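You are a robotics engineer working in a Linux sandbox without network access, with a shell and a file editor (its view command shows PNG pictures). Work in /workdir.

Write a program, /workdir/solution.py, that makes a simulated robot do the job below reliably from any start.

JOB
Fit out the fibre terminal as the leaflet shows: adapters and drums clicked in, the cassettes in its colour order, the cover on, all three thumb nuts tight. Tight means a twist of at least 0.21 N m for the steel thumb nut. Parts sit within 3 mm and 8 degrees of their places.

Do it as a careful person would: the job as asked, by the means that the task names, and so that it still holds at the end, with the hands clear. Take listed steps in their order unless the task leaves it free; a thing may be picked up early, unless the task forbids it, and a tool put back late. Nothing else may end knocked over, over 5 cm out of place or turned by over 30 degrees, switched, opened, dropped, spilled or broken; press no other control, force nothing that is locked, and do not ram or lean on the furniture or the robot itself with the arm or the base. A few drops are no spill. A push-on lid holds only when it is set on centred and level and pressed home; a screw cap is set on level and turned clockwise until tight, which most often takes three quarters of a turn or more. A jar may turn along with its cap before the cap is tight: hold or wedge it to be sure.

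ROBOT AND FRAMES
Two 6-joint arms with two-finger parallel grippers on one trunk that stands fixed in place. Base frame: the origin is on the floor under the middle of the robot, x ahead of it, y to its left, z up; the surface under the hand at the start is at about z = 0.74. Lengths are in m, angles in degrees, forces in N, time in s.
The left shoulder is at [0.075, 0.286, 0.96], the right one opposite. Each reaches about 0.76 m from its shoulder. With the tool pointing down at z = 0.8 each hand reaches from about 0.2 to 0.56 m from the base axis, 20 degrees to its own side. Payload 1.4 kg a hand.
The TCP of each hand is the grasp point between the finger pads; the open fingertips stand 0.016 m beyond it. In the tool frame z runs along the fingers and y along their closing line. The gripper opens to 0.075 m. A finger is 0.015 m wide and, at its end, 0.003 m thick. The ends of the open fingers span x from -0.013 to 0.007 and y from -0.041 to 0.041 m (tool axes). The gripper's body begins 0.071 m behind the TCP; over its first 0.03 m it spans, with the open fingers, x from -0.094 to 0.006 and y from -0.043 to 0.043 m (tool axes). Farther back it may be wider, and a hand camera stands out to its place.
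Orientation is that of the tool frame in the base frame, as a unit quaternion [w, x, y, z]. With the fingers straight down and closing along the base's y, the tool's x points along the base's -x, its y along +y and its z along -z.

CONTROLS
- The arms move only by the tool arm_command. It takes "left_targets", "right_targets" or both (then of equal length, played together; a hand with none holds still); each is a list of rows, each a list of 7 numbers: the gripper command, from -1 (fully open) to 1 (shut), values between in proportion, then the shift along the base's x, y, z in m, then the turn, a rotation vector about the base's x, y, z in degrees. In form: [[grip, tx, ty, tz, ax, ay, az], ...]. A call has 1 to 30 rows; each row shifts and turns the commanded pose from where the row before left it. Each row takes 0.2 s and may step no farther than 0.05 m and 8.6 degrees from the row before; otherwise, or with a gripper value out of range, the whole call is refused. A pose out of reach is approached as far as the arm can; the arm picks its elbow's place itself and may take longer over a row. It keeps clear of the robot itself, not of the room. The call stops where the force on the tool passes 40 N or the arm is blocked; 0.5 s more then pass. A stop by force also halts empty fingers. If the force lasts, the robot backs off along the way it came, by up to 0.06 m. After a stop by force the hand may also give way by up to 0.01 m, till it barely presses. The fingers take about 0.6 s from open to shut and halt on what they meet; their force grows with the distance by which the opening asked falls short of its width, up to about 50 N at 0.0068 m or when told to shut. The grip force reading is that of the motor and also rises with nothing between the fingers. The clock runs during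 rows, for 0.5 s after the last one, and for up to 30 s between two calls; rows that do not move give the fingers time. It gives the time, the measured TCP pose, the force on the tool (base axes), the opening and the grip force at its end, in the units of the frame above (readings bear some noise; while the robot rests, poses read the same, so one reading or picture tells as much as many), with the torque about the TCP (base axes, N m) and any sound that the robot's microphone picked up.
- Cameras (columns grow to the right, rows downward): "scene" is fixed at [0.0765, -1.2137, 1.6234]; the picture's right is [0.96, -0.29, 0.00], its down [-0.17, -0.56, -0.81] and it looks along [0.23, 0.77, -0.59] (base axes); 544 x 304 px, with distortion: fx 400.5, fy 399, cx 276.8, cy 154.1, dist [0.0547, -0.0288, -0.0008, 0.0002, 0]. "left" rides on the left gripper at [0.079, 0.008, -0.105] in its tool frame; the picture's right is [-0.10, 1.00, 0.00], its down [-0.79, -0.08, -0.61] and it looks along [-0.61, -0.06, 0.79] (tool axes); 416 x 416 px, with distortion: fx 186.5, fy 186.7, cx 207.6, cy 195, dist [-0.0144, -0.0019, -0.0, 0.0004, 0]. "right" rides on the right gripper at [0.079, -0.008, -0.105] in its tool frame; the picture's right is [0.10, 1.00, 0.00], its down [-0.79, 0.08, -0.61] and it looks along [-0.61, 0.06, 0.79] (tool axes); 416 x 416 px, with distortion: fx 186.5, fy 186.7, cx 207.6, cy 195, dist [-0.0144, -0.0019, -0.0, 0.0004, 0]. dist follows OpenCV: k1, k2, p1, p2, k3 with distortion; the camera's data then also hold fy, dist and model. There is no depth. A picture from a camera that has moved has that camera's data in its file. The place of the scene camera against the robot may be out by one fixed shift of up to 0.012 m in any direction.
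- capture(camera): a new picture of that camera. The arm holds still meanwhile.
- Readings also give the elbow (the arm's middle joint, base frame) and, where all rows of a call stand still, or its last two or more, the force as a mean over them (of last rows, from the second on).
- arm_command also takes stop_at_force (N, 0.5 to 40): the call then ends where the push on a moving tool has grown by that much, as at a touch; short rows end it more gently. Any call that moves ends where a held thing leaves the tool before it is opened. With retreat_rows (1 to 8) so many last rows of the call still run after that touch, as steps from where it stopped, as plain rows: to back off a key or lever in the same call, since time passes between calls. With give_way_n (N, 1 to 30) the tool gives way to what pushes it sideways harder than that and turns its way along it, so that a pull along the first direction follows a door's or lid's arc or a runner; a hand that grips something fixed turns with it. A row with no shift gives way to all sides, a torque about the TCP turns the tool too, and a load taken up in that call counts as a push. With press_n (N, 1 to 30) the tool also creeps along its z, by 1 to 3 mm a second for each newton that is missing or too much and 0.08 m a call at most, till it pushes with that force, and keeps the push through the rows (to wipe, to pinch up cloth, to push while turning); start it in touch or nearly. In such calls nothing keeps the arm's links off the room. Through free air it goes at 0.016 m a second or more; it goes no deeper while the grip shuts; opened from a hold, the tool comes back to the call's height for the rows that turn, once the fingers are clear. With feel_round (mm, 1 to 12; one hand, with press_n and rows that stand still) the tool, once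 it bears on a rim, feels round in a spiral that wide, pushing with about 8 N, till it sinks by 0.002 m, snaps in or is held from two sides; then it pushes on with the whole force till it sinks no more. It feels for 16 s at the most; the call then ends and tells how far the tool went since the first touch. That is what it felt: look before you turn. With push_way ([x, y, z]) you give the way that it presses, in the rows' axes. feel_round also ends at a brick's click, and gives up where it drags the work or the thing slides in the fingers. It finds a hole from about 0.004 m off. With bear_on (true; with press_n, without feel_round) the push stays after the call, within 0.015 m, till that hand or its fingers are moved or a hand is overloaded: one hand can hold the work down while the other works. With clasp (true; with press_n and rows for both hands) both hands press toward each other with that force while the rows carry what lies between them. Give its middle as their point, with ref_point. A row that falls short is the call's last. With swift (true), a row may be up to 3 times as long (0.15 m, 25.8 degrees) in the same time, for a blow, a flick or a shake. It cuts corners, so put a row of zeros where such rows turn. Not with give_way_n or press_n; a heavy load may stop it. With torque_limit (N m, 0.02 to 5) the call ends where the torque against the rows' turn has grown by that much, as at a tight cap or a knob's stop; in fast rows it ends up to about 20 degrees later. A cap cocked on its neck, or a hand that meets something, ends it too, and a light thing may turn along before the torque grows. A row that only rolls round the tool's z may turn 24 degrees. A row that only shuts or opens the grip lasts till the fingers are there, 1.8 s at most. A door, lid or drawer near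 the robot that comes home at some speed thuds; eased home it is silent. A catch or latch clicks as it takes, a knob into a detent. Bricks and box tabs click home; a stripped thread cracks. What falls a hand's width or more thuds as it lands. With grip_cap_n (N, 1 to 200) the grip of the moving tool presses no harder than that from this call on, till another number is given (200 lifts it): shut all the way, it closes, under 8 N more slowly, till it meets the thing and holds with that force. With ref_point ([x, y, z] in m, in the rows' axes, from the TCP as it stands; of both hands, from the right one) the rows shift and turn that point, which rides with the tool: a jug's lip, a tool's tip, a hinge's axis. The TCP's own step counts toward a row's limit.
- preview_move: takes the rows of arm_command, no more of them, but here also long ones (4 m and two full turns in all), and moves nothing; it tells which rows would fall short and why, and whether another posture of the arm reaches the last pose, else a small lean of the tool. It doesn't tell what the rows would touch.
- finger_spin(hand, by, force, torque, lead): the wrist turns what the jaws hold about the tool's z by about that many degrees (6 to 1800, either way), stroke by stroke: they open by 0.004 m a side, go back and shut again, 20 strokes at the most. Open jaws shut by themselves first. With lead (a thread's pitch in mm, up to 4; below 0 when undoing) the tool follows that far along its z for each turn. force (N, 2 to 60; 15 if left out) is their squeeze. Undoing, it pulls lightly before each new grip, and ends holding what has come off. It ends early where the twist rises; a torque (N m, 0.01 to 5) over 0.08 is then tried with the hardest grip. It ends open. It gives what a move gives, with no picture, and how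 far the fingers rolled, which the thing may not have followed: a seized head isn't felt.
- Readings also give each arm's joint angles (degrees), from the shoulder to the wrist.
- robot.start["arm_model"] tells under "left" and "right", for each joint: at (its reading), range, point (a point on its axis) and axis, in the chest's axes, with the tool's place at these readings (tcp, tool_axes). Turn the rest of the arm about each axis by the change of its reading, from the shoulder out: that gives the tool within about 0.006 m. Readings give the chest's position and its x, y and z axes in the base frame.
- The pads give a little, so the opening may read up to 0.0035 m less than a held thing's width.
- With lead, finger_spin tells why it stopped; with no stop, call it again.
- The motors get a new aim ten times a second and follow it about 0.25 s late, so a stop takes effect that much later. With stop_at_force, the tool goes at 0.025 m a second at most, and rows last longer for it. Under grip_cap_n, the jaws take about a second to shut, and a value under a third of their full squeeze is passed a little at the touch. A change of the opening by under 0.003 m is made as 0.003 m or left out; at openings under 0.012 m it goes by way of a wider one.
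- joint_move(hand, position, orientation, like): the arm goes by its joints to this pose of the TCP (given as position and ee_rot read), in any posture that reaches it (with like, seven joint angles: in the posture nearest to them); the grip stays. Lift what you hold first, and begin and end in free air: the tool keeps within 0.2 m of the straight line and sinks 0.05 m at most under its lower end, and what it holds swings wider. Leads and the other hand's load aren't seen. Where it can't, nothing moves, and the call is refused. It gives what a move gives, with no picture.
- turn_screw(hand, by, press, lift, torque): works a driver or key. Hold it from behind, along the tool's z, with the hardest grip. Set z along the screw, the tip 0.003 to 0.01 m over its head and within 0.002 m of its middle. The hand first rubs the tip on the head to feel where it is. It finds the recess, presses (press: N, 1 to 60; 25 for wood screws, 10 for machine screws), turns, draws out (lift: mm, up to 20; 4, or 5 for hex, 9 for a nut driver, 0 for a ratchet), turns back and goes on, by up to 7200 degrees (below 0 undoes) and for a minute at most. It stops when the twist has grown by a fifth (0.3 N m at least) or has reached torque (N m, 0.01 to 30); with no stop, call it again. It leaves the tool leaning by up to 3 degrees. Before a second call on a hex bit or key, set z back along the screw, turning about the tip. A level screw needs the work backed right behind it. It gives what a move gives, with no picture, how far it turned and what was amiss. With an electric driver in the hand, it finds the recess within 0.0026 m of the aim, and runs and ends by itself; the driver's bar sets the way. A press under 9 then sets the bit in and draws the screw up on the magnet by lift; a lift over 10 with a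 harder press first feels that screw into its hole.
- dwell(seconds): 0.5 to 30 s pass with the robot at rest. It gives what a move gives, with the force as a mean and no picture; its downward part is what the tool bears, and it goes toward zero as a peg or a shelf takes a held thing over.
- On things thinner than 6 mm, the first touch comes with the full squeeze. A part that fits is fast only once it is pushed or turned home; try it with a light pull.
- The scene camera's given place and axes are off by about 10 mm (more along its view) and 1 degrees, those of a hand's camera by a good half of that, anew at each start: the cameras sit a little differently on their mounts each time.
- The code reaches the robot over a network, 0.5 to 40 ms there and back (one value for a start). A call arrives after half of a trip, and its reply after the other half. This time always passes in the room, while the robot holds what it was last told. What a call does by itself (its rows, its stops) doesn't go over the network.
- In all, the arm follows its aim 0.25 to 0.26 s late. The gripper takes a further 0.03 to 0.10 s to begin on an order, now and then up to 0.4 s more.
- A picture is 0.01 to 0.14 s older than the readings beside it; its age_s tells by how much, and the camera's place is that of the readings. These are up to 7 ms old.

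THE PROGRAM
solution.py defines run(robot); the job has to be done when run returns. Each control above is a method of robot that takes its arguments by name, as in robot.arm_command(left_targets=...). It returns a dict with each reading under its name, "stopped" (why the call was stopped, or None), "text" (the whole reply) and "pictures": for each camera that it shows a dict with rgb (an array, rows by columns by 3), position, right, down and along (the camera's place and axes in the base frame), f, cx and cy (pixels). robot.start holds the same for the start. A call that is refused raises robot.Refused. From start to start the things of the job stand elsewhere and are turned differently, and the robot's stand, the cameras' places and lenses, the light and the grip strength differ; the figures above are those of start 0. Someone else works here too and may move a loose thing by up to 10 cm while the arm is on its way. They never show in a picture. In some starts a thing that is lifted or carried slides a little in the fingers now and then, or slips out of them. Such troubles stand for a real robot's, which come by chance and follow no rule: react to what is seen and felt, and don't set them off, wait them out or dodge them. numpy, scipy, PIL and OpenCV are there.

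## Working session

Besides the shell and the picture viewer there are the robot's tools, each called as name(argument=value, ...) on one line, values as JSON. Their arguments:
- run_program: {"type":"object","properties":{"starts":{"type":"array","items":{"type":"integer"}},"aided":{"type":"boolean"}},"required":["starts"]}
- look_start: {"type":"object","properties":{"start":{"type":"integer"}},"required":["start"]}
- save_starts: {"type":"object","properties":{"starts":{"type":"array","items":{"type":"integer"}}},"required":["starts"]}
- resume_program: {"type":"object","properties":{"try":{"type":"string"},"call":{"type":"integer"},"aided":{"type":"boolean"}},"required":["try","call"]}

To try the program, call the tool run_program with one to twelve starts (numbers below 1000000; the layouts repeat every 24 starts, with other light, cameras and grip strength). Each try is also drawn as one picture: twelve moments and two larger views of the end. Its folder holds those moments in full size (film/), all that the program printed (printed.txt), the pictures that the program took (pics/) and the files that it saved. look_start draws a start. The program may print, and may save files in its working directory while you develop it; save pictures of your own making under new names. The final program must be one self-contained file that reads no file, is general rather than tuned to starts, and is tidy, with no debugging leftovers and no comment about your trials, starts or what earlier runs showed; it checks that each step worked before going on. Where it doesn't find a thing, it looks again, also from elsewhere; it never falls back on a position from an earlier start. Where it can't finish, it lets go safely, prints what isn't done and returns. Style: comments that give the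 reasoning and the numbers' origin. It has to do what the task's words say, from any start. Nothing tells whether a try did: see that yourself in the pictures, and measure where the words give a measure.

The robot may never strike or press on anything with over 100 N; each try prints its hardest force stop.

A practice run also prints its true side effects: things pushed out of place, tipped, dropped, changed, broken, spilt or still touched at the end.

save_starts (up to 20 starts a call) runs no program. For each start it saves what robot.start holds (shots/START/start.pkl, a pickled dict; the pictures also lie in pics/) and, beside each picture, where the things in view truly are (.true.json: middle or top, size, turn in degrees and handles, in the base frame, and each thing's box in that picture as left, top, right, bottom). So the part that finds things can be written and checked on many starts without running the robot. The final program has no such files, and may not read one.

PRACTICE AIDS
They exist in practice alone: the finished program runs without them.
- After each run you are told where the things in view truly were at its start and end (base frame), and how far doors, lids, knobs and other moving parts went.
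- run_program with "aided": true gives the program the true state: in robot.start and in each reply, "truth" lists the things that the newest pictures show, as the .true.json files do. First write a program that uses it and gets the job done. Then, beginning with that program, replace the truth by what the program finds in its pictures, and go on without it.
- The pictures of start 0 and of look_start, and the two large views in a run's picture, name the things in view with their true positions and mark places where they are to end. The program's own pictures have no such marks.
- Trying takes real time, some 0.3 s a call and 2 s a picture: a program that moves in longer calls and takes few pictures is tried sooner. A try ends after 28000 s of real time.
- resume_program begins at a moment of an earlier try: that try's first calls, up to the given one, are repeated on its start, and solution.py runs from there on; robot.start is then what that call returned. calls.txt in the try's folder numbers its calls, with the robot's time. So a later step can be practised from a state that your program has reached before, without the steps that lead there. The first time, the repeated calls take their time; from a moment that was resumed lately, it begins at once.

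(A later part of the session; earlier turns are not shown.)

```bash
cd /workdir; cat src/d_vision*
```

```text
# ---------------------------------------------------------------- pictures

# Spreads (mm, radians) of what is known about a pose before a picture is fitted.
UNKNOWN = np.array([50, 50, 50, 0.3, 0.3, 0.3])
STANDING = np.array([50, 50, 1.0, 0.004, 0.004, 1.0])
LEANING = np.array([50, 50, 1.0, 0.15, 0.15, 1.0])
TABLE_COLOUR = np.array([160.0, 183, 190])  # in white light
# What will do to know a part again from close by, where the hand shades it and steel mirrors the hand.
AKIN = dict(orange="warm", brown="warm", yellow="warm", steel="grey")


class Shot:
    """One picture of a hand camera, with the state of its arm and the known things that hide the table."""

    def __init__(self, picture, arm, clutter=()):
        self.clutter = clutter
        self.rgb = np.ascontiguousarray(picture["rgb"])
        self.size = np.array(self.rgb.shape[1::-1])
        self.focal = np.array([picture["f"], picture["fy"]])
        self.centre = np.array([picture["cx"], picture["cy"]])
        self.lens = np.array(picture["dist"], float)
        self.arm, self.q, self.opening = arm, arm.q.copy(), arm.opening
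        self.refresh()

    def refresh(self):
        """Work out the camera's place anew, from what is now known about the arm."""
        self.tool = self.arm.true_pose(self.q)
        self.pose = self.tool @ self.arm.mount
        self._fingers = self._grain = self._image = self._colours = None

    @property
    def image(self):
        if self._image is None:
            # A channel that has run over may be as bright as the others.
            image = (self.rgb * self.arm.balance).astype(np.float32)
            self._image = cv2.GaussianBlur(np.where(self.rgb > 250, image.max(2, keepdims=True), image), (0, 0), 0.6)
        return self._image

    def ground(self):
        """Logarithms of the colours on the near part of the table, where no known thing hides it."""
        points = patch(np.arange(300, 760, 8), span(560, 8), 0)
        points = points[np.linalg.norm(points - self.pose[:3, 3], axis=1) < 2 * self.pose[2, 3]]
        u, v = self.pixels(points[self.shows(points, self.clutter)]).astype(int).T
        return np.log(self.image[v, u] + 10)

    def white_balance(self):
        """Gains that undo the camera's colour cast. The table is the bluest of the large surfaces."""
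        light = self.ground()
        light = light[light[:, 1] > np.median(light[:, 1]) - 0.4]
        order = np.argsort(light[:, 2] - light[:, 0])
        table = np.median(light[order[int(0.65 * len(order)):int(0.9 * len(order))]], 0)
        gains = (TABLE_COLOUR - 10) / (np.exp(table) - 10)
        return gains / gains.prod() ** (1 / 3)

    @property
    def fingers(self):
        """Mask of the pixels that the hand itself takes up."""
        if self._fingers is None:
            mask = np.zeros(self.rgb.shape[:2], np.uint8)
            for piece in hand_pieces(self.opening):
                corners = np.clip(self.pixels(apply(self.tool, piece)), -2000, 2000)
                cv2.fillConvexPoly(mask, cv2.convexHull((corners * 8).astype(np.int32)), 1, shift=3)
            self._fingers = cv2.dilate(mask, np.ones((3, 3))) > 0
        return self._fingers

    @property
    def grain(self):
        """Edge normals as complex numbers of twice their angle, of size near 1 at a clear edge."""
        if self._grain is None:
            gx, gy = (cv2.Sobel(self.image, -1, *d, scale=1 / 8) for d in ((1, 0), (0, 1)))
            xx, yy, xy = (cv2.GaussianBlur(g.mean(2), (0, 0), 0.5) for g in (gx * gx, gy * gy, gx * gy))
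            faint = 4.0  # grey levels a pixel; the grain of a bare surface stays below it
            self._grain = (xx - yy + 2j * xy) / (xx + yy + faint ** 2) * ~self.fingers
        return self._grain

    @property
    def colours(self):
        """Masks of the colours, judged against the blue of the table to undo cast and exposure.

        The limits part the clusters that the parts' pixels form, from full glare to shade.
        """
        if self._colours is None:
            light, ground = np.log(self.image + 10), self.ground()
            r, g, b = ground.T
            table = ground[(b - r > 0.06) & (b - r < 0.35) & (abs(2 * g - r - b - 0.09) < 0.1) & (g > 4.4)]
            if len(table) > 150:
                self.arm.table_colour = np.median(table[table[:, 1] >= np.percentile(table[:, 1], 40)], 0)
            r, g, b = np.moveaxis(light - self.arm.table_colour, -1, 0)
            cool, lime, bright = b - r, g - (r + b) / 2, (r + g + b) / 3
            warm = cool < -0.32
            green = ~warm & (lime > 0.09 + 0.3 * np.maximum(cool, 0))
            blue = ~green & (cool > 0.03) & ((lime < 0.12 * cool - 0.045) | (cool > 0.5))
            R, G, B = np.moveaxis(np.exp(light - self.arm.table_colour) * TABLE_COLOUR, -1, 0)
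            yellow = warm & (G - B > 0.62 * (R - B)) & (bright > 0.1 + 0.6 * cool)
            red, dull = (cool < -0.38) & ~yellow, bright < 0.45 * cool - 0.03
            plain = ~green & ~blue & (cool > -0.38)
            self._colours = dict(
                green=green, blue=blue, yellow=yellow, orange=red & ~dull, brown=red & dull,
                black=plain & (bright < np.where(cool < -0.06, -0.28, -0.6)),
                pale=plain & ~yellow & (cool < -0.09) & (bright > -0.28),
                table=plain & (cool > -0.08) & (bright > -0.45))
            self._colours.update(steel=self._colours["pale"], warm=warm, grey=plain & (cool < -0.07))
        return self._colours

    def pixels(self, points):
        local = (points - self.pose[:3, 3]) @ self.pose[:3, :3]
        depth = np.maximum(local[..., 2], 1.0)
        x, y = local[..., 0] / depth, local[..., 1] / depth
        r = np.minimum(x * x + y * y, 4)
        k1, k2, p1, p2 = self.lens[:4]
        gain = 1 + k1 * r + k2 * r * r
        u = x * gain + 2 * p1 * x * y + p2 * (r + 2 * x * x)
        v = y * gain + 2 * p2 * x * y + p1 * (r + 2 * y * y)
        return np.stack([u, v], -1) * self.focal + self.centre

    def plan_view(self, xs, ys, z):
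        """The picture laid on a level grid, and where the grid is in free view."""
        points = np.stack(np.broadcast_arrays(xs[:, None], ys, z), -1)
        return self.sample(self.pixels(points)), self.shows(points)

    def sample(self, uv, image=None):
        return cv2.remap(self.image if image is None else image, uv.astype(np.float32), None,
                         cv2.INTER_CUBIC, borderMode=cv2.BORDER_REPLICATE)

    def shows(self, points, others=()):
        """Which points are in the picture and hidden neither by the hand nor by other things."""
        uv = self.pixels(points)
        seen = (uv > 2).all(-1) & (uv < self.size - 3).all(-1)
        u, v = np.rint(uv[seen]).astype(int).T
        seen[seen] = ~self.fingers[v, u]
        for shape, pose in others:
            back = inverse(pose)
            seen[seen] = ~shape.hides(apply(back, self.pose[:3, 3]), apply(back, points[seen]), 0.3)
        return seen

    def visible(self, shape, pose, others=()):
        edges = shape.edges(apply(inverse(pose), self.pose[:3, 3]))
        seen = self.shows(apply(pose, edges[0]), others)
        return [part[seen] for part in edges]

    def normals(self, pose, points, ways):
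        """Pixels of edge points, the edges' normals there, and pixels per mm along them."""
        uv = self.pixels(apply(pose, points))
        along = self.pixels(apply(pose, points + ways)) - uv
        scale = np.linalg.norm(along, axis=-1) + 1e-9
        return uv, along[..., ::-1] * [-1, 1] / scale[..., None], scale

    def measure(self, pose, points, ways, runs, radius):
        """For each edge point: how far the picture's edge lies off it (pixels), the weight
        of that finding, and how the point moves across its edge with a step of the pose."""
        uv, normal, scale = self.normals(pose, points, ways)
        offsets = span(radius + 0.5, 0.5)
        profile = self.sample(uv[:, None] + normal[:, None] * offsets[:, None])
        slope, offsets = profile[:, 2:] - profile[:, :-2], offsets[1:-1]
        # Averaging with the neighbours on the same edge brings out faint edges.
        joined = (runs[1:] == runs[:-1]).astype(np.float32)
        total = slope.copy()
        total[1:] += slope[:-1] * joined[:, None, None]
        total[:-1] += slope[1:] * joined[:, None, None]
        g = np.sqrt((total ** 2).mean(2)) / (1 + np.r_[0, joined] + np.r_[joined, 0])[:, None]
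        peak = (g[:, 1:-1] >= g[:, :-2]) & (g[:, 1:-1] > np.maximum(g[:, 2:], 2))
        appeal = peak * np.sqrt(g[:, 1:-1]) * np.exp(-0.5 * (offsets[1:-1] / (0.6 * radius)) ** 2)
        best, row, found = appeal.argmax(1) + 1, np.arange(len(g)), peak.any(1)
        a, b, c = g[row, best - 1], g[row, best], g[row, best + 1]
        off = found * (offsets[best] + 0.25 * (a - c) / np.minimum(a - 2 * b + c, -1e-6))
        weight = found * np.minimum(b / 20, 1) * np.minimum(scale, 1)
        relative = inverse(self.pose) @ pose
        local = apply(relative, points)
        pull = normal * self.focal / local[:, 2:]
        pull = np.c_[pull, -(pull * local[:, :2]).sum(1) / local[:, 2]] @ relative[:3, :3]
        return off, weight, np.c_[pull, np.cross(points, pull)]

    def fit(self, shape, pose, spread, radii=(3, 2, 2, 1.5), others=()):
        """The pose near the given one that lays the shape's edges on the picture's, and the
        share of its edge points that then lie within 0.8 pixel of one.

        The spread is six numbers in the shape's axes, or six steps that are each as likely.
        """
        anchor, spread = pose, np.diag(spread) if np.ndim(spread) == 1 else np.array(spread)
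        prior = np.linalg.inv(spread.T @ spread)
        for i, radius in enumerate(radii):
            if i % 3 == 0:
                edges = self.visible(shape, pose, others)
            if len(edges[0]) < 12:
                return pose, 0.0
            off, weight, J = self.measure(pose, *edges, radius)
            step, back = np.zeros(6), prior @ step_to(pose, anchor)
            for width in (0.6, 0.25, 0.2, 0.2):
                w = weight / (1 + ((off - J @ step) / (radius * width)) ** 2) ** 1.5
                step = np.linalg.solve(J.T @ (J * w[:, None]) + prior, J.T @ (w * off) + back)
            pose = nudged(pose, step)
        return pose, float(np.mean((abs(off - J @ step) < 0.8) & (weight > 0)))

    def scan(self, shape, poses, others=(), most=160):
        """How well the shape's edges agree with the picture at each of many similar poses."""
        points, ways, _ = self.visible(shape, poses[len(poses) // 2], others)
        if len(points) < 12:
            return np.zeros(len(poses))
        thinned = slice(None, None, len(points) // most + 1)
        uv, normal, _ = self.normals(poses, points[thinned], ways[thinned])
        u, v = np.moveaxis(np.clip(np.rint(uv), 0, self.size - 1).astype(int), -1, 0)
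        return (self.grain[v, u] * (normal[..., 0] - 1j * normal[..., 1]) ** 2).real.mean(-1)

    def search(self, shape, poses, spread, others=(), tries=3, radii=(3, 2, 2, 1.5)):
        """Fit from the most promising of many poses; the best result and its share of edges."""
        scores = self.scan(shape, poses, others)
        corners = self.pixels(apply(poses, [shape.low, shape.high])).reshape(len(poses), -1)
        results = []
        for _ in range(tries):
            i = scores.argmax()
            results.append(self.fit(shape, poses[i], spread, radii, others))
            scores[abs(corners - corners[i]).max(1) < 3] = -1
        return max(results, key=lambda result: result[1])


def best_oblong(field, xs, ys, half, border, yaws):
    """Pose of the oblong that holds most of a field (+1 to -1 on a level grid) and
    has least of it in a border, between the given distances, round it."""
    reach = span(np.hypot(*half) + border[1], xs[1] - xs[0])
    grid = np.stack(np.broadcast_arrays(reach[:, None], reach, 0), -1)
    found = []
    for yaw in np.multiply(yaws, DEG):
        beyond = (abs(grid @ rot(2, yaw))[..., :2] - half).max(-1)
        inside, outside = beyond < 0, (beyond > border[0]) & (beyond < border[1])
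        kernel = inside / inside.sum() - 0.7 * outside / outside.sum()
        score = cv2.filter2D(field.astype(np.float32), -1, kernel.astype(np.float32), borderType=cv2.BORDER_CONSTANT)
        i, j = np.unravel_index(score.argmax(), score.shape)
        found.append((score[i, j], xs[i], ys[j], yaw))
    return flat(*max(found)[1:])


def find_housing(shot):
    """The housing's pose in a picture from above, or None.

    It is sought as a pale, colourless oblong on the blue table; the fit of its
    inner ribs and pins then tells it from the leaflet and shows how it is turned.
    """
    xs, ys = np.arange(200, 900, 6), np.arange(-500, 500, 6)
    view, seen = shot.plan_view(xs, ys, 15)
    blueness = (view[..., 2] - view[..., 0]) / (view.mean(-1) + 10)
    pale = (blueness < np.percentile(blueness[seen], 75) / 3) & (view.min(-1) > 90)
    pale &= np.hypot(xs[:, None] - shot.pose[0, 3], ys - shot.pose[1, 3]) < 1.3 * shot.pose[2, 3] + 150
    guess = best_oblong(np.where(pale, 1, -1) * seen * (xs[:, None] < 800), xs, ys, HOUSING.half, (5, 25), range(0, 180, 6))
    results = [refind_housing(shot, guess @ flat(0, 0, quarter * 90 * DEG), 25, tries=2) for quarter in range(4)]
    # Before calibration the table may seem tipped by 6 degrees and 25 mm too high or low.
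    doubts = [sign * size * np.eye(6)[i] for i, size in ((2, 15), (3, 5 * DEG), (4, 5 * DEG)) for sign in (1, -1)]
    for doubt, (pose, _) in itertools.product(doubts, list(results)):
        if max(share for _, share in results) < 0.75:
            results.append(refind_housing(shot, slid_along_view(shot, pose, doubt), 10, tries=1))
    pose, share = max(results, key=lambda result: result[1])
    DEV.fit(shot, 'housing', pose, share, 'find')  #dbg
    return pose if share > 0.7 else None


def slid_along_view(shot, pose, step):
    """The pose after a step, put back on its line of sight."""
    eye, changed = shot.pose[:3, 3], nudged(pose, step)
    sight = pose[:3, 3] - eye
    return frame(eye + sight * (changed[2, 3] - eye[2]) / sight[2], changed[:3, :3])


def refind_housing(shot, guess, reach, others=(), tries=3, shape=HOUSING.shape):
    """Fit the housing within reach (mm) and reach / 4 degrees of a guess, however it is tipped."""
    poses = around(guess, span(reach, 2.5), span(reach / 4, 1.5))
    return shot.search(shape, poses, UNKNOWN, others, tries, (6, 5, 4, 3, 2, 2, 1.5))


def paint_match(shot, kind, poses, others=(), akin=False):
    """How well the kind's colours lie at each pose, up to 1, and whether it would be in view.

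    Its marks should show their colours, and a border round the first should not.
    """
    def hits(colour, points):
        points = apply(poses, points)
        seen = shot.shows(points, others)
        u, v = np.moveaxis(np.rint(shot.pixels(points) * seen[..., None]).astype(int), -1, 0)
        return np.array([shot.colours[AKIN.get(colour, colour) if akin else colour][v, u] & seen, seen])

    def share(hit, seen):
        return hit.sum(1) / np.maximum(seen.sum(1), 1), seen.mean(1)

    colour, points = kind.marks[0]
    ways = circle(24) if kind.round else circle(24) / abs(circle(24)).max(1, keepdims=True)
    border = (points.mean(0) + ways * (np.ptp(points, axis=0) / 2 + 7)) * [1, 1, 0]
    top, foot = (hits(colour, border + (LID if kind is COVER else z) * UP) for z in (kind.height, 0))
    # On the camera's side the part's flank shows, so there the border lies at its foot.
    # From close by it is less clear which side that is, and both heights have to agree.
    middle = apply(poses, [points.mean(0)])
    facing = ((apply(poses, border) - middle) * (shot.pose[:3, 3] - middle))[..., :2].sum(-1) > 0
    spill, border_seen = share(*(top & foot if akin else np.where(facing, foot, top)))
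    shares, seen = np.array([share(*hits(colour, points)) for colour, points in kind.marks]).transpose(1, 0, 2)
    return (shares[0] + shares.mean(0)) / 2 - 2 * spill, (seen.min(0) > 0.5) & (seen[0] > 0.8) & (border_seen > 0.6)


def best_painted(shot, kind, poses, others=(), akin=False):
    """The middle one of the poses at which the kind's colours lie best, and its match."""
    match = paint_match(shot, kind, poses, others, akin)[0]
    best = np.flatnonzero(match > match.max() - 0.03)
    corners = apply(poses[best], kind.corners).reshape(len(best), -1)
    i = best[np.linalg.norm(corners - corners.mean(0), axis=1).argmin()]
    return poses[i], match[i]


def spot(shot, kind, z, others=()):
    """Poses at the height z where the picture shows the kind's colours, with their matches."""
    colour, points = kind.marks[0]
    middle = points.mean(0)
    size = np.sqrt(np.prod(np.ptp(points[:, :2], axis=0) + 4))
    reach = span(max(1.3 * shot.pose[2, 3], 280), 2)
    xs, ys = (shot.pose[i, 3] + reach for i in (0, 1))
    grid = np.stack(np.broadcast_arrays(xs[:, None], ys, z + middle[2]), -1)
    mask = shot.sample(shot.pixels(grid), shot.colours[colour].astype(np.float32)) * shot.shows(grid)
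    blobs = cv2.GaussianBlur(mask, (0, 0), size / 7) - 0.8 * cv2.GaussianBlur(mask, (0, 0), size / 3.5)
    peaks = np.argwhere((blobs == cv2.dilate(blobs, np.ones((9, 9)))) & (blobs > 0.2))
    found = []
    for i, j in sorted(peaks, key=lambda peak: -blobs[tuple(peak)])[:2 * kind.count + 8]:
        turns = [0] if kind.round else span(175, 7) if kind is COVER else span(85, 15)
        step = max(3, size / 10)
        poses = around(flat(xs[i], ys[j], 0, z), span(max(3 * step, 11), step), turns) @ frame(-middle * [1, 1, 0])
        pose, match = best_painted(shot, kind, poses)
        if match > 0.2:
            poses = around(pose, span(step, step / 3), [0] if kind.round else span(12, 3))
            pose = best_painted(shot, kind, poses)[0]
            match, seen = paint_match(shot, kind, pose[None], others)
            found += [(match[0], pose)] if seen[0] and match[0] > 0.35 else []
    found.sort(key=lambda spot: -spot[0])
    return [spot for i, spot in enumerate(found) if all(apart(spot[1], p) > 1.4 * kind.radius for _, p in found[:i])]
```

```bash
cd /workdir; cat src/e_arm*
```

```text
# -------------------------------------------------------------------- arms

STIFFNESS = np.array([80, 80, 80, 10, 10, 10]) * 1e3  # N mm a radian, from pressing on the table
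LEAST_BEND = 22 * DEG  # with a straighter elbow the arm follows its rows late and badly
MOST_BEND = 143 * DEG  # beyond it the wrist meets the arm's own base
WIDEST = 75.0
SHUT = 0.0
# The robot stops short of its own beam, a box with this far corner. Spheres (x, y, z in
# tool axes, radius) give the poses that preview_move refuses for that, to within 10 mm.
BEAM = np.array([145, 412, 103])
SPHERES = np.array([(91, 0, -121, 33), (-45, 0, -150, 68), (-11, 25, -31, 57), (-11, -25, -31, 57),
                    (-79, 50, -53, 34), (-79, -50, -53, 34)])


class Arm:
    """One arm. Its true joint angles are the readings plus offsets that calibration finds."""

    def __init__(self, robot, name):
        self.robot, self.name, self.shoulder = robot, name, SHOULDERS[name]
        self.side = np.sign(self.shoulder[1])
        self.offsets = np.zeros(6)
        self.read(robot.start)
        picture = robot.start["pictures"][name]
        axes = Rotation.from_matrix(np.transpose([picture[k] for k in ("right", "down", "along")]))
        self.lean = np.zeros(3)
        self.bracket = inverse(self.tool) @ frame(np.multiply(picture["position"], 1e3) - TABLE, axes.as_matrix())
        self.eye = self.bracket[:3, 3]  # where the robot takes the camera to be
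        self.aim, self.goal, self.asked = self.q, self.tool, WIDEST
        self.trim = np.zeros(3)  # shift of the aim that makes up for friction and sag
        self.weight = 0.0  # of what is held, in N
        self.thing = self.hold = self.grip = None  # what is held, how, and its pose in the tool's axes
        self.seen = None  # that pose as pictures show it, with their errors
        self.heard = ""
        self.balance = np.ones(3)  # gains of the camera's colours
        self.table_colour = np.log(TABLE_COLOUR)  # as this camera last saw it
        self.in_step = True  # whether the robot's commanded pose is known to be self.aim

    def read(self, reply):
        """Take in the readings. The position has the finest steps, so it is trusted most."""
        w, x, y, z = reply[self.name + "_ee_rot"]
        angles = np.delete(reply[self.name + "_joint angles"], 2) - [0, 0, 0, 0, 90, 0]
        angles = angles * DEG * [-self.side, 1, 1, 1, -self.side, -self.side]
        position = np.multiply(reply[self.name + "_position"], 1e3) - TABLE
        pose, J = forward(self.shoulder, angles)
        turn = rot_vector(Rotation.from_quat([x, y, z, w]).as_matrix() @ pose[:3, :3].T)
        scale = np.r_[[1 / 0.1] * 3, [1 / 0.0006] * 3]  # rounding of the readings: mm, radians
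        A, b = J * scale[:, None], np.r_[position - pose[:3, 3], turn] * scale
        self.q = angles + np.linalg.solve(A.T @ A + np.eye(6) / 0.0006 ** 2, A.T @ b)
        self.opening = reply[self.name + "_grip_width"] * 1e3
        self.force = np.array(reply[self.name + "_contact_force"], float)
        self.moment = np.array(reply[self.name + "_moment"], float)  #dbg

    def true_pose(self, q):
        return forward(self.shoulder, q + self.offsets)[0]

    @property
    def mount(self):
        """The camera's pose in the tool's axes; a lean about the fingertips keeps them where they are seen."""
        return nudged(TIP, np.r_[0, 0, 0, self.lean]) @ inverse(TIP) @ self.bracket

    @property
    def tool(self):
        return self.true_pose(self.q)

    @property
    def load(self):
        """The pose of what is held."""
        return self.tool @ self.grip

    @property
    def wrench(self):
        """Force (N) and torque (N mm) of the tool, from how far the joints trail their aim."""
        J = forward(self.shoulder, self.q + self.offsets)[1]
        return np.linalg.solve(J.T, STIFFNESS * (self.aim - self.q))

    def leeway(self, poses):
        """How far (mm) these poses lie inside the arm's working range.

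        The range ends where the elbow is nearly straight or sharply bent, at the beam, in
        front of the other arm, and 3 degrees before each stop; there a degree counts as 3 mm.
        """
        q, short = backward(self.shoulder, poses)
        read = q - self.offsets
        stops = np.minimum(read - RANGES[:, 0], RANGES[:, 1] - read).min(-1) - 3 * DEG
        stops = np.minimum(stops, MOST_BEND - read[..., 2])
        slack = (UPPER_ARM + FOREARM) * (1 - np.cos((LEAST_BEND + self.offsets[2]) / 2))
        centres = apply(poses, SPHERES[:, :3])
        centres[..., 1] = abs(centres[..., 1])
        beam = (np.linalg.norm(np.maximum(centres - BEAM, 0), axis=-1) - SPHERES[:, 3]).min(-1) - 10
        return np.min([3 * stops / DEG, -short - slack, beam, poses[..., 1, 3] * self.side + 240], 0)

    def aim_for(self, pose, push=(0, 0, 0), twist=0.0):
        """The reading to ask for so that the tool comes to the pose and pushes with
        that force and that twist (N mm) about the vertical."""
        q = backward(self.shoulder, moved(pose, self.trim), LEAST_BEND + self.offsets[2] - 3 * DEG)[0]
        wrench = np.r_[np.add(push, self.weight * UP), 0, 0, twist]
        aim = q - self.offsets + forward(self.shoulder, q)[1].T @ wrench / STIFFNESS
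        return np.clip(aim, RANGES[:, 0] + DEG, RANGES[:, 1] - DEG)

    def take_in(self, reply):
        self.read(reply)
        self.heard += " ".join(line for line in reply["text"].splitlines() if line.startswith("heard"))
        if reply["stopped"]:
            self.fall_out(reply["stopped"])

    def fall_out(self, why):
        self.aim, self.goal, self.trim, self.in_step = self.q, self.tool, np.zeros(3), False
        raise Stopped(f"the {self.name} arm: {why}")

    def check_arrival(self, within):
        """Rows that the robot cuts short are not reported, so the pose is checked."""
        if np.linalg.norm((self.goal - self.tool)[:3, 3]) > within:
            self.fall_out("it did not get to its place")

    def play(self, aims, opening=None, stride=45, **options):
        """Go through the aims by the joints, in rows of at most stride mm, 8 degrees, and 11 at a joint."""
        self.asked = self.asked if opening is None else min(opening, WIDEST)
        rows, last = [], forward(self.shoulder, self.aim)[0]
        for aim in aims:
            for count in itertools.count(int(abs(aim - self.aim).max() / (11 * DEG)) + 1):
                poses = [last] + [forward(self.shoulder, q)[0] for q in np.linspace(self.aim, aim, count + 1)[1:]]
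                steps = np.array([np.r_[b[:3, 3] - a[:3, 3], rot_vector(b[:3, :3] @ a[:3, :3].T) / DEG]
                                  for a, b in zip(poses, poses[1:])])
                if (np.linalg.norm(steps.reshape(-1, 2, 3), axis=2) <= [stride, 8.2]).all():
                    break
            rows += [[1 - 2 * self.asked / WIDEST, *(s[:3] / 1e3), *s[3:]] for s in steps]
            self.aim, last = aim, poses[-1]
        for i in range(0, len(rows), 30):
            targets = {self.name + "_targets": np.array(rows[i:i + 30]).tolist()}
            self.take_in(self.robot.arm_command(**targets, **options))

    def line(self, goal, down=0.0, **options):
        """Move in a straight line, ending with a downward push of so many N."""
        step = step_to(self.goal, goal)
        count = int(max(np.linalg.norm(step[:3]) / 25, np.linalg.norm(step[3:]) / (7 * DEG))) + 1
        shares = np.arange(1, count + 1) / count
        aims = [self.aim_for(between(self.goal, goal, s), -down * UP * (s == 1)) for s in shares]
        self.goal = goal
        self.play(aims, **options)

    def touch(self, goal, down=3.0):
        """Come down onto something at 25 mm a second; four times that may strike with 40 N.

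        The push is added only then, as in free air it would bend the wrist aside.
        """
        self.line(goal, stride=5)
        if down:
            self.line(goal, down, stride=5)

    def cross(self, goal, height, fence, opening=None):
        """Go straight up, across by the joints, and straight down to the goal. On the way
        across, the hand and its load stay above the height and short of x = fence."""
        bulk = hand_points(WIDEST, self.mount)
        if self.thing:
            bulk = np.vstack([bulk, apply(self.grip, self.thing.kind.corners)])

        def column(pose):
            rise = max(height - apply(pose, bulk)[:, 2].min(), 0)
            return [raised(pose, z) for z in np.linspace(0, rise, int(np.ceil(rise / 35)) + 1)]

        up, down = column(self.goal), column(goal)[::-1]
        if not self.in_step:
            self.play([self.aim_for(pose) for pose in up])
            self.fall_in()
            up = up[-1:]
        a, b = (backward(self.shoulder, pose, LEAST_BEND)[0] for pose in (up[-1], down[0]))
        count = int(max(apart(up[-1], down[0]) / 80, abs(b - a).max() / (25 * DEG))) + 1
        across = [column(forward(self.shoulder, q)[0])[-1] for q in np.linspace(a, b, count + 1)[1:-1]]
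        across = [moved(pose, [min(fence - apply(pose, bulk)[:, 0].max(), 0), 0, 0]) for pose in across]
        self.goal, self.trim = goal, np.zeros(3)
        self.play([self.aim_for(pose) for pose in up[1:] + across + down + [goal]], opening)
        self.check_arrival(30)

    def fall_in(self):
        """A stop leaves the commanded pose unknown; a joint move to the present aim sets it anew."""
        pose = forward(self.shoulder, self.aim)[0]
        x, y, z, w = Rotation.from_matrix(pose[:3, :3]).as_quat()
        position = ((pose[:3, 3] + TABLE) / 1e3).tolist()
        with contextlib.suppress(self.robot.Refused):  # then it is tried again on the next way
            self.take_in(self.robot.joint_move(hand=self.name, position=position, orientation=[w, x, y, z]))
            self.in_step = True

    def settle(self, goal, within=(1.0, 1.0, 2.0), tries=4, **options):
        """Move to a pose in free air and correct the aim till the readings agree with it."""
        for _ in range(tries):
            self.line(goal, **options)
            miss = goal[:3, 3] - self.tool[:3, 3]
            if (abs(miss) < within).all():
                break
            self.trim = self.trim + 0.7 * np.clip(miss, -8, 8)
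        self.check_arrival(14)

    def jaws(self, opening, **options):
        self.play([self.aim], opening, **options)

    def look(self, clutter):
        """A picture may be 0.14 s older than the readings, so it is only taken with the arm at rest."""
        for _ in range(6):
            before = self.tool
            self.read(self.robot.dwell(seconds=0.5))
            if np.linalg.norm((self.tool - before)[:3, 3]) < 1:
                break
            DEV('still moving', (self.tool - before)[:3, 3])  #dbg
        shot = Shot(self.robot.capture(camera=self.name)["pictures"][self.name], self, clutter)
        DEV.shot(shot)  #dbg
        return shot

    def find_fingers(self, shots):
        """Set the camera's place on its mount by the outlines of the open fingers.

        It may be 20 mm off, mostly along the view. The fingers are darker than
        nearly anything behind them, so only clear edges count.
        """
        def outline(opening):
            corners = [(FINGER_OUTLINE + [0, opening / 2, 0]) * [1, side, 1] for side in (-1, 1)]
            return Shape(lines=[pair for c in corners for pair in zip(c, c[1:])], spacing=1)

        views = [(shot, outline(shot.opening)) for shot in shots]
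        shifts = np.transpose(mesh(span(9, 1), span(9, 1), span(22, 2))) @ self.mount[:3, :3].T
        scores = 0
        for shot, shape in views[:4]:
            shot.refresh()
            shot.fingers[:] = False
            scores = scores + shot.scan(shape, shot.tool @ frame(shifts), most=60)
        shift = shifts[scores.argmax()]
        for radius in (3, 2, 1.5, 1.5):
            found = []
            for shot, shape in views:
                off, weight, J = shot.measure(shot.tool @ frame(shift), *shape.edges(self.mount[:3, 3]), radius)
                found.append(np.c_[J[:, :3], off, weight ** 2 / (1 + (off / (0.3 * radius)) ** 2)])
            J, off, weight = np.split(np.vstack(found), [3, 4], axis=1)
            shift = shift + np.linalg.solve(J.T @ (J * weight) + 0.01 * np.eye(3), J.T @ (weight * off)).ravel()
        self.bracket = moved(self.bracket, -shift)
        for shot in shots:
            shot.refresh()
```

```bash
cd /workdir; cat src/f_bench*
```

```text
# --------------------------------------------------------------- the bench

CROSSING = 112  # least height of a hand between places: the handle of the fitted cover is 90 high


def misplaced(A, B):
    """How far the housing's corners lie apart at two poses, or at one and each of many."""
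    return np.linalg.norm(apply(A, HOUSING.corners) - apply(B, HOUSING.corners), axis=-1).max(-1)


class Thing:
    """A part, at a pose on the bench or on its seat in the housing, or a fixture."""

    def __init__(self, kind, pose):
        self.kind, self.pose, self.seat = kind, pose, None
        self.held = False
        self.former = []  # poses that it was moved away from

    @property
    def upright(self):
        return self.pose[2, 2] > np.cos(8 * DEG)

    def gap(self, kind, poses):
        """Room in plan view between this thing and one of that kind at each pose, up to 80 mm."""
        room = np.minimum(self.kind.beyond(self.pose, poses[:, :3, 3]) - kind.radius, 80)
        near = room < 80
        inside = room[near] + kind.radius - kind.half.min()
        room[near] = np.minimum(kind.beyond(poses[near], apply(self.pose, self.kind.outline)).min(-1), inside)
        return np.minimum(room, 80)


class Bench:
    """What is known of the work place, and how the cameras find it out."""

    def __init__(self, robot):
        self.arms = [Arm(robot, name) for name in SHOULDERS]
        self.housing = Thing(HOUSING, flat(540, 0))  # only where to look first
        self.things = []
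        self.mirages = []  # things that a closer look did not find
        self.fixtures = [Thing(TRUNK, np.eye(4))]
        self.strip = self.leaflet = self.table = None
        self.parked = set()
        self.surveys = 0

    @property
    def loose(self):
        return [thing for thing in self.things if not thing.seat and not thing.held]

    @property
    def missing(self):
        return [kind for kind in KINDS if sum(thing.kind is kind for thing in self.things) < kind.count]

    def set_housing(self, pose):
        self.housing.pose = pose
        for thing in self.things:
            if thing.seat:
                thing.pose = pose @ thing.seat.pose

    def assign(self, seat, thing):
        seat.thing, seat.fast, thing.seat, thing.pose = thing, False, seat, self.housing.pose @ seat.pose

    def forget(self, thing):
        self.things.remove(thing)
        if thing.seat:
            thing.seat.thing, thing.seat.fast = None, False

    def obstacles(self, *but):
        return [t for t in [self.housing] + self.things + self.fixtures if t not in but and not t.held]

    def screens(self, *but):
        """Things that may hide others from a camera."""
        return [(t.kind.shape, t.pose) for t in self.things if t not in but and not t.held and t.kind is not COVER]

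    def on_table(self, kind, poses):
        """How far the footprint lies inside the table's edges at each pose."""
        corners = apply(poses, kind.outline if kind.round else kind.corners)[..., :2]
        return np.minimum(corners - self.table[0], self.table[1] - corners).min((-1, -2))

    def clearance(self, arm, poses, opening, obstacles):
        """The least room round the hand at each pose, beyond a margin, up to 8 mm.

        The margin is 1.5 mm at the fingertips and grows by 0.04 of the distance
        from them, for a tool that leans two degrees more than it should.
        """
        points = hand_points(opening, arm.mount)
        margin = 1.5 + 0.04 * np.linalg.norm(points - TIP[:3, 3], axis=1)
        world = apply(poses, points)
        room = np.where(points[:, 2] < 0, world[..., 2], np.inf)
        for thing in obstacles:
            hull = thing.kind.hull
            if len(poses) and apart(poses, thing.pose).min() < hull.radius + 200:
                local = apply(inverse(thing.pose), world)
                near = ((local > hull.low - 15) & (local < hull.high + 15)).all(-1)
                room[near] = np.minimum(room[near], hull.distance(local[near]))
        return np.minimum((room - margin).min(1), 8)

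    # ---- moving a camera about

    def look(self, arm):
        return arm.look([(t.kind.hull if t.kind is COVER else t.kind.shape, t.pose) for t in self.obstacles()])

    def travel(self, arm, goal, opening=None):
        """Take one hand to a pose, with the other out of its way."""
        for other in self.arms:
            if other is not arm:
                self.park(other)
        self.parked.discard(arm)
        # At the crossing height the leaflet has leant 40 mm back from its foot.
        fence = apply(self.leaflet.pose, LEAFLET.outline)[:, 0].min() + 20 if self.leaflet else np.inf
        arm.cross(goal, CROSSING, fence, opening)

    def park(self, arm):
        if arm not in self.parked:
            arm.cross(frame([270, 420 * arm.side, 230], pointing(25 * DEG * arm.side, 0)), CROSSING, np.inf)
            self.parked.add(arm)

    def vantages(self, arm, target, distances):
        """Poses that show the target from these distances, 16 degrees from the tool's z,
        in the half of the picture that the fingers leave free; also their tilts and rolls."""
        heading = np.arctan2(*(target - arm.shoulder)[1::-1])
        yaw, tilt, roll, distance = mesh(heading + span(30, 30) * DEG, np.arange(0, 41, 8) * DEG,
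                                         span(90, 30) * DEG, distances)
        R = pointing(yaw, tilt, roll)
        sight = arm.mount[:3, 3] + np.outer(distance, [-np.sin(16 * DEG), 0, np.cos(16 * DEG)])
        poses = frame(target - np.einsum("nij,nj->ni", R, sight), R)
        good = (arm.leeway(poses) > 5) & (poses[:, 2, 3] > CROSSING) & (poses[:, 1, 3] * arm.side > -170)
        good[good] = self.clearance(arm, raised(poses[good], -25), WIDEST, self.obstacles()) > 5
        return poses[good], tilt[good], roll[good]

    def look_at(self, arm, target, distance, turn=0.0):
        """A picture of the target from as steeply above as may be, with a roll near turn (degrees)."""
        poses, tilt, roll = self.vantages(arm, np.asarray(target, float), np.multiply(distance, [1, 1.2, 1.5, 1.9]))
        if not len(poses):
            raise Trouble(f"the {arm.name} camera cannot get a view")
        far = np.linalg.norm(poses[:, :3, 3] - target, axis=1)
        best = poses[np.argmin(tilt / DEG + 0.25 * abs(roll / DEG - turn) + 0.15 * far)]
        self.travel(arm, best, None if arm.thing else WIDEST)
        return self.look(arm)

    def nearest_arm(self, point):
        return min(self.arms, key=lambda arm: abs(arm.shoulder[1] - point[1]) + 80 * (arm in self.parked))

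    # ---- the housing, and the arms' errors

    @property
    def covered(self):
        return any(thing.seat and thing.kind is COVER for thing in self.things)

    def sight_housing(self, shot, reach, others=()):
        """The housing as this picture shows it near where it is expected, or None."""
        # The cover dims the housing's own edges, so under it the coloured parts are fitted too.
        inside = [thing for thing in self.things if self.covered and thing.seat and thing.seat.fast]
        shape = assembly(*(thing.seat for thing in inside))
        others = self.screens(*inside) + list(others)
        dimmed = 0.08 * (self.covered or any(arm.thing and arm.thing.kind is COVER for arm in self.arms))
        best = (None, 0)
        for reach in sorted({reach, 25}):
            pose, share = refind_housing(shot, self.housing.pose, reach, others, shape=shape)
            DEV.fit(shot, 'closed' if self.covered else 'housing', pose, share)  #dbg
            DEV('housing', DEV.six(step_to(self.housing.pose, pose)), share)  #dbg
            # A fit that barely moves the housing needs less evidence than one that does.
            moved_by = misplaced(pose, self.housing.pose)
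            level = not self.table or (abs(pose[2, 3]) < 12 and pose[2, 2] > np.cos(3 * DEG))
            merit = level * (share + dimmed - (0.54 if moved_by < 7 else 0.63))
            best = max(best, (pose, merit), key=lambda result: result[1])
            if merit > 0.14:
                break
        return best[0]

    def seek_housing(self, arm):
        """Look for the housing from one place after another; the picture and its pose in it."""
        for dx, dy, turn in ((0, 0, 0), (0, 0, -60), (-70, 50, 30), (70, -50, -30), (-70, -70, 0), (70, 70, 60)):
            shot = self.look_at(arm, self.housing.pose[:3, 3] + [dx, dy, 0], 360, turn * arm.side)
            pose = self.sight_housing(shot, 25)
            pose = find_housing(shot) if pose is None else pose
            if pose is not None:
                self.set_housing(levelled(pose))
                return shot, pose
        raise Trouble("the housing is not to be seen")

    def calibrate(self):
        """Find each arm's joint offsets from views of the housing in very different postures."""
        sightings = []
        for arm in self.arms:
            shot = Shot(arm.robot.start["pictures"][arm.name], arm)
            arm.balance = arm.balance * shot.white_balance()
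            arm.find_fingers([shot])
        for arm in self.arms:
            shot, pose = self.seek_housing(arm)
            own = [(shot, inverse(shot.pose) @ pose)]
            poses = self.vantages(arm, self.housing.pose[:3, 3], (270, 350))[0]
            angles = backward(arm.shoulder, poses)[0] * [3, 2, 2, 1.5, 1.5, 0.5]  # by their usual ranges
            chosen = [np.linalg.norm(angles - angles.mean(0), axis=1).argmax()]
            while len(chosen) < 7:
                chosen.append(np.linalg.norm(angles[:, None] - angles[chosen], axis=2).min(1).argmax())
            for i in sorted(chosen, key=lambda i: angles[i, 5] * arm.side):
                self.fit_arms(sightings + own)
                self.travel(arm, poses[i])
                shot = self.look(arm)
                pose = self.sight_housing(shot, 25)
                pose = find_housing(shot) if pose is None else pose
                if pose is not None:
                    own.append((shot, inverse(shot.pose) @ pose))
            arm.find_fingers([shot for shot, _ in own])
            sightings += own
        self.fit_arms(sightings)

    def fit_arms(self, sightings):
        """Joint offsets, camera leans and the housing's place that best explain the sightings.

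        A sighting is good to about 1 mm and 0.25 degrees, and one far off counts for little.
        Offsets are expected within 3 degrees, a camera's lean about the fingertips within 0.4.
        """
        def unpack(x):
            for arm, part in zip(self.arms, x[3:].reshape(2, 9)):
                arm.offsets, arm.lean = part[:6], part[6:]
            return flat(*x[:3])

        def misses(x):
            housing = unpack(x)
            steps = [step_to(housing, shot.arm.true_pose(shot.q) @ shot.arm.mount @ seen) for shot, seen in sightings]
            steps = np.array(steps) / np.repeat([1, 0.25 * DEG], 3)
            size = (steps ** 2).mean(1, keepdims=True) / 6 + 1e-9
            steps *= np.sqrt(np.log1p(size) / size)
            return np.r_[steps.ravel(), x[3:] / np.tile(np.repeat([3, 0.4], [6, 3]) * DEG, 2)]

        x = np.concatenate([self.housing.pose[:2, 3], [yaw_of(self.housing.pose)]]
                           + [np.r_[arm.offsets, arm.lean] for arm in self.arms])
        result = least_squares(misses, x, x_scale=np.r_[100, 100, np.ones(19)], method="lm", xtol=1e-4, ftol=1e-4)
        self.set_housing(unpack(result.x))
        DEV('fit_arms', len(sightings), result.x[:2], result.x[2:] / DEG, 'rms', np.sqrt((result.fun[:-18].reshape(-1, 6) ** 2).mean(1)))  #dbg

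    # ---- the table and the loose parts

    def survey(self):
        """Pictures of the whole table. Each further survey takes them from other places."""
        x, y, turn = ((0, 0, 0), (-50, 70, 60), (50, -60, -60), (0, 110, -30))[self.surveys % 4]
        self.surveys += 1
        places = ((500, 130), (340, 130), (340, 400), (500, 400), (660, 400), (660, 130))
        return [self.look_at(arm, [a + x, (b + y) * arm.side, 0], 330, turn)
                for arm in sorted(self.arms, key=lambda arm: arm in self.parked) for a, b in places]

    def map_table(self, shots):
        """Find the table's edges, the dark strip and the leaflet, steep views counting most."""
        xs, ys = np.arange(150, 1000, 3), np.arange(-800, 800, 3)

        def level(z):
            return np.stack(np.broadcast_arrays(xs[:, None], ys, z), -1)

        def share(colour, z):
            grid, votes, weights = level(z), 0, 1e-4
            for shot in shots:
                way = shot.pose[:3, 3] - grid
                weight = shot.shows(grid) * (way[..., 2] / np.linalg.norm(way, axis=-1)) ** 8
                votes = votes + weight * shot.sample(shot.pixels(grid), shot.colours[colour].astype(np.float32))
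                weights = weights + weight
            return votes / weights

        bare = share("table", 0)
        front = xs[np.argmax(bare[:, abs(ys) < 450].mean(1) > 0.5)]
        sides = ys[bare[(xs > front) & (xs < front + 450)].mean(0) > 0.5]
        self.table = [[front, sides.min()], [front + 640, sides.max()]]
        # The strip lies along the front edge, and the leaflet stands at the back.
        depth = (xs[:, None] - front) * (ys > sides.min() + 20) * (ys < sides.max() - 20)
        depth = depth * (HOUSING.beyond(self.housing.pose, level(0)) > 15)
        dark = (share("black", STRIP.height) - bare) * (depth > 30) * (depth < 130)
        self.strip = Thing(STRIP, best_oblong(dark, xs, ys, STRIP.half, (0, 9), 90 + span(4, 1)))
        taken = (1 - 2 * bare) * (depth > 390) * (depth < 640)
        self.leaflet = Thing(LEAFLET, best_oblong(taken, xs, ys, LEAFLET.half - [5, 0], (0, 20), -90 + span(12, 1.5)))
        self.fixtures[1:] = [self.strip, self.leaflet]
        DEV('table', np.ravel(self.table), 'strip', DEV.xyw(self.strip.pose), 'leaflet', DEV.xyw(self.leaflet.pose))  #dbg

    def rests(self, kind, pose):
        """How a part at about this pose may be lying: as it is or, if it is an adapter,
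        flat on the table, flat across the strip, or leaning on the strip's end."""
        along, across, _ = (inverse(self.strip.pose) @ pose)[:3, 3]
        past_end = abs(along) - STRIP.half[0]
        if kind not in (SINGLE, TWIN) or abs(across) > 20 or past_end > 25:
            return [pose]
        square = yaw_of(pose) + wrapped(yaw_of(self.strip.pose) - yaw_of(pose), np.pi)
        rests = [flat(*pose[:2, 3], yaw, STRIP.height) for yaw in (yaw_of(pose), square) if past_end < 10]
        if past_end > -15:
            outward = np.sign(along * np.cos(square - yaw_of(self.strip.pose)))
            rests += [flat(*pose[:2, 3], square, 6) @ frame(R=rot(1, outward * tilt * DEG)) for tilt in (16, 25)]
        return rests + [levelled(pose)] * bool(past_end > 0)

    def sight(self, shot, kind, pose, reach, others, akin=True):
        """A loose part's pose in a picture, within reach of a guess, and how sure that is (up to 1)."""
        turns = [0] if kind.round else span(reach / 2, 3)
        pose = best_painted(shot, kind, around(pose, span(reach, max(2, reach / 10)), turns), others, akin)[0]
        results = []
        for rest in self.rests(kind, pose):
            level = rest[2, 2] > np.cos(8 * DEG)
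            rest = slid_along_view(shot, pose, step_to(pose, rest))
            poses = around(rest, span(4, max(1, kind.radius / 80)), [0] if kind.round else span(min(8, 400 / kind.radius), 1.5))
            found, share = shot.search(kind.shape, poses, STANDING if level else LEANING, others)
            match = paint_match(shot, kind, found[None], others, akin)[0][0]
            DEV.fit(shot, kind.name, found, share, f'm{match:.2f}')  #dbg
            # The fit may have drifted along the view, and a round part's turn means nothing.
            found = slid_along_view(shot, found, np.r_[found[:3, :3].T @ UP * (rest - found)[2, 3], 0, 0, 0])
            found = frame(found[:3, 3], rest[:3, :3]) if kind.round else levelled(found, rest[2, 3]) if level else found
            # Edges and colours should agree, but very good edges will do alone. The cover's are faint.
            share += 0.15 * (kind is COVER)
            results.append((found, np.clip(match + 0.1, share - 0.3, share) + 0.05 * level))
        return max(results, key=lambda result: result[1])

    def take_stock(self, shots):
        """Add the parts that these pictures show and that are not yet known.

        A true part shows in most of the pictures that have its place in view, though up to
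        30 mm elsewhere; steep views count most.
        """
        def weight(shot, pose):
            return (1 + (apart(shot.pose, pose) / shot.pose[2, 3]) ** 2) ** -2

        def namesakes(pose):
            near = [min(spots[shot], key=lambda s: apart(s[1], pose), default=None) for shot in shots]
            return [(shot, s) for shot, s in zip(shots, near) if s and apart(s[1], pose) < 30]

        def support(pose):
            votes = {shot: match for shot, (match, _) in namesakes(pose)}
            views = [shot for shot in shots if shot in votes or paint_match(shot, kind, pose[None], screens)[1][0]]
            return np.average([votes.get(shot, 0) for shot in views] + [0], weights=[weight(s, pose) for s in views] + [0.1])

        def claim(pose):
            for shot, taken in namesakes(pose):
                spots[shot] = [s for s in spots[shot] if s is not taken]

        def trust(pose):
            return 0.6 ** sum(t.kind is kind and apart(t.pose, pose) < 20 for t in self.mirages)

        for kind in self.missing:
            known = [thing for thing in self.things if thing.kind is kind]
            screens = self.screens(*known) + [(HOUSING.shape, self.housing.pose)]
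            spots = {shot: spot(shot, kind, 0, screens) for shot in shots}
            for thing in known:
                claim(thing.pose)
            found = []
            while len(found) < kind.count - len(known) + 2:
                rated = [(support(pose) * match ** 0.5 * trust(pose), weight(shot, pose), shot, pose)
                         for shot in shots for match, pose in spots[shot] if self.is_vacant(kind, pose)]
                score, _, shot, pose = max(rated, key=lambda r: r[0] * r[1] ** 0.3, default=(0, 0, 0, 0))
                if score < 0.25:
                    break
                claim(pose)
                pose, sureness = self.sight(shot, kind, pose, 4, screens, akin=False)
                DEV.stock(kind, score, pose, sureness)  #dbg
                found += [(score * sureness, pose)] if sureness > 0.42 else []
            for _, pose in sorted(found, key=lambda f: -f[0]):
                if kind in self.missing and self.is_vacant(kind, pose):
                    self.things.append(Thing(kind, pose))

    def is_vacant(self, kind, pose):
        """Whether a part could lie here: on the table, and not in something else."""
        others = [t for t in self.obstacles() if t is not self.strip or kind not in (SINGLE, TWIN)]
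        return self.on_table(kind, pose) > -15 and all(
            t.gap(kind, pose[None])[0] > -7 - kind.radius / 8 and t.kind.beyond(t.pose, pose[:3, 3]) > 6 for t in others)
```

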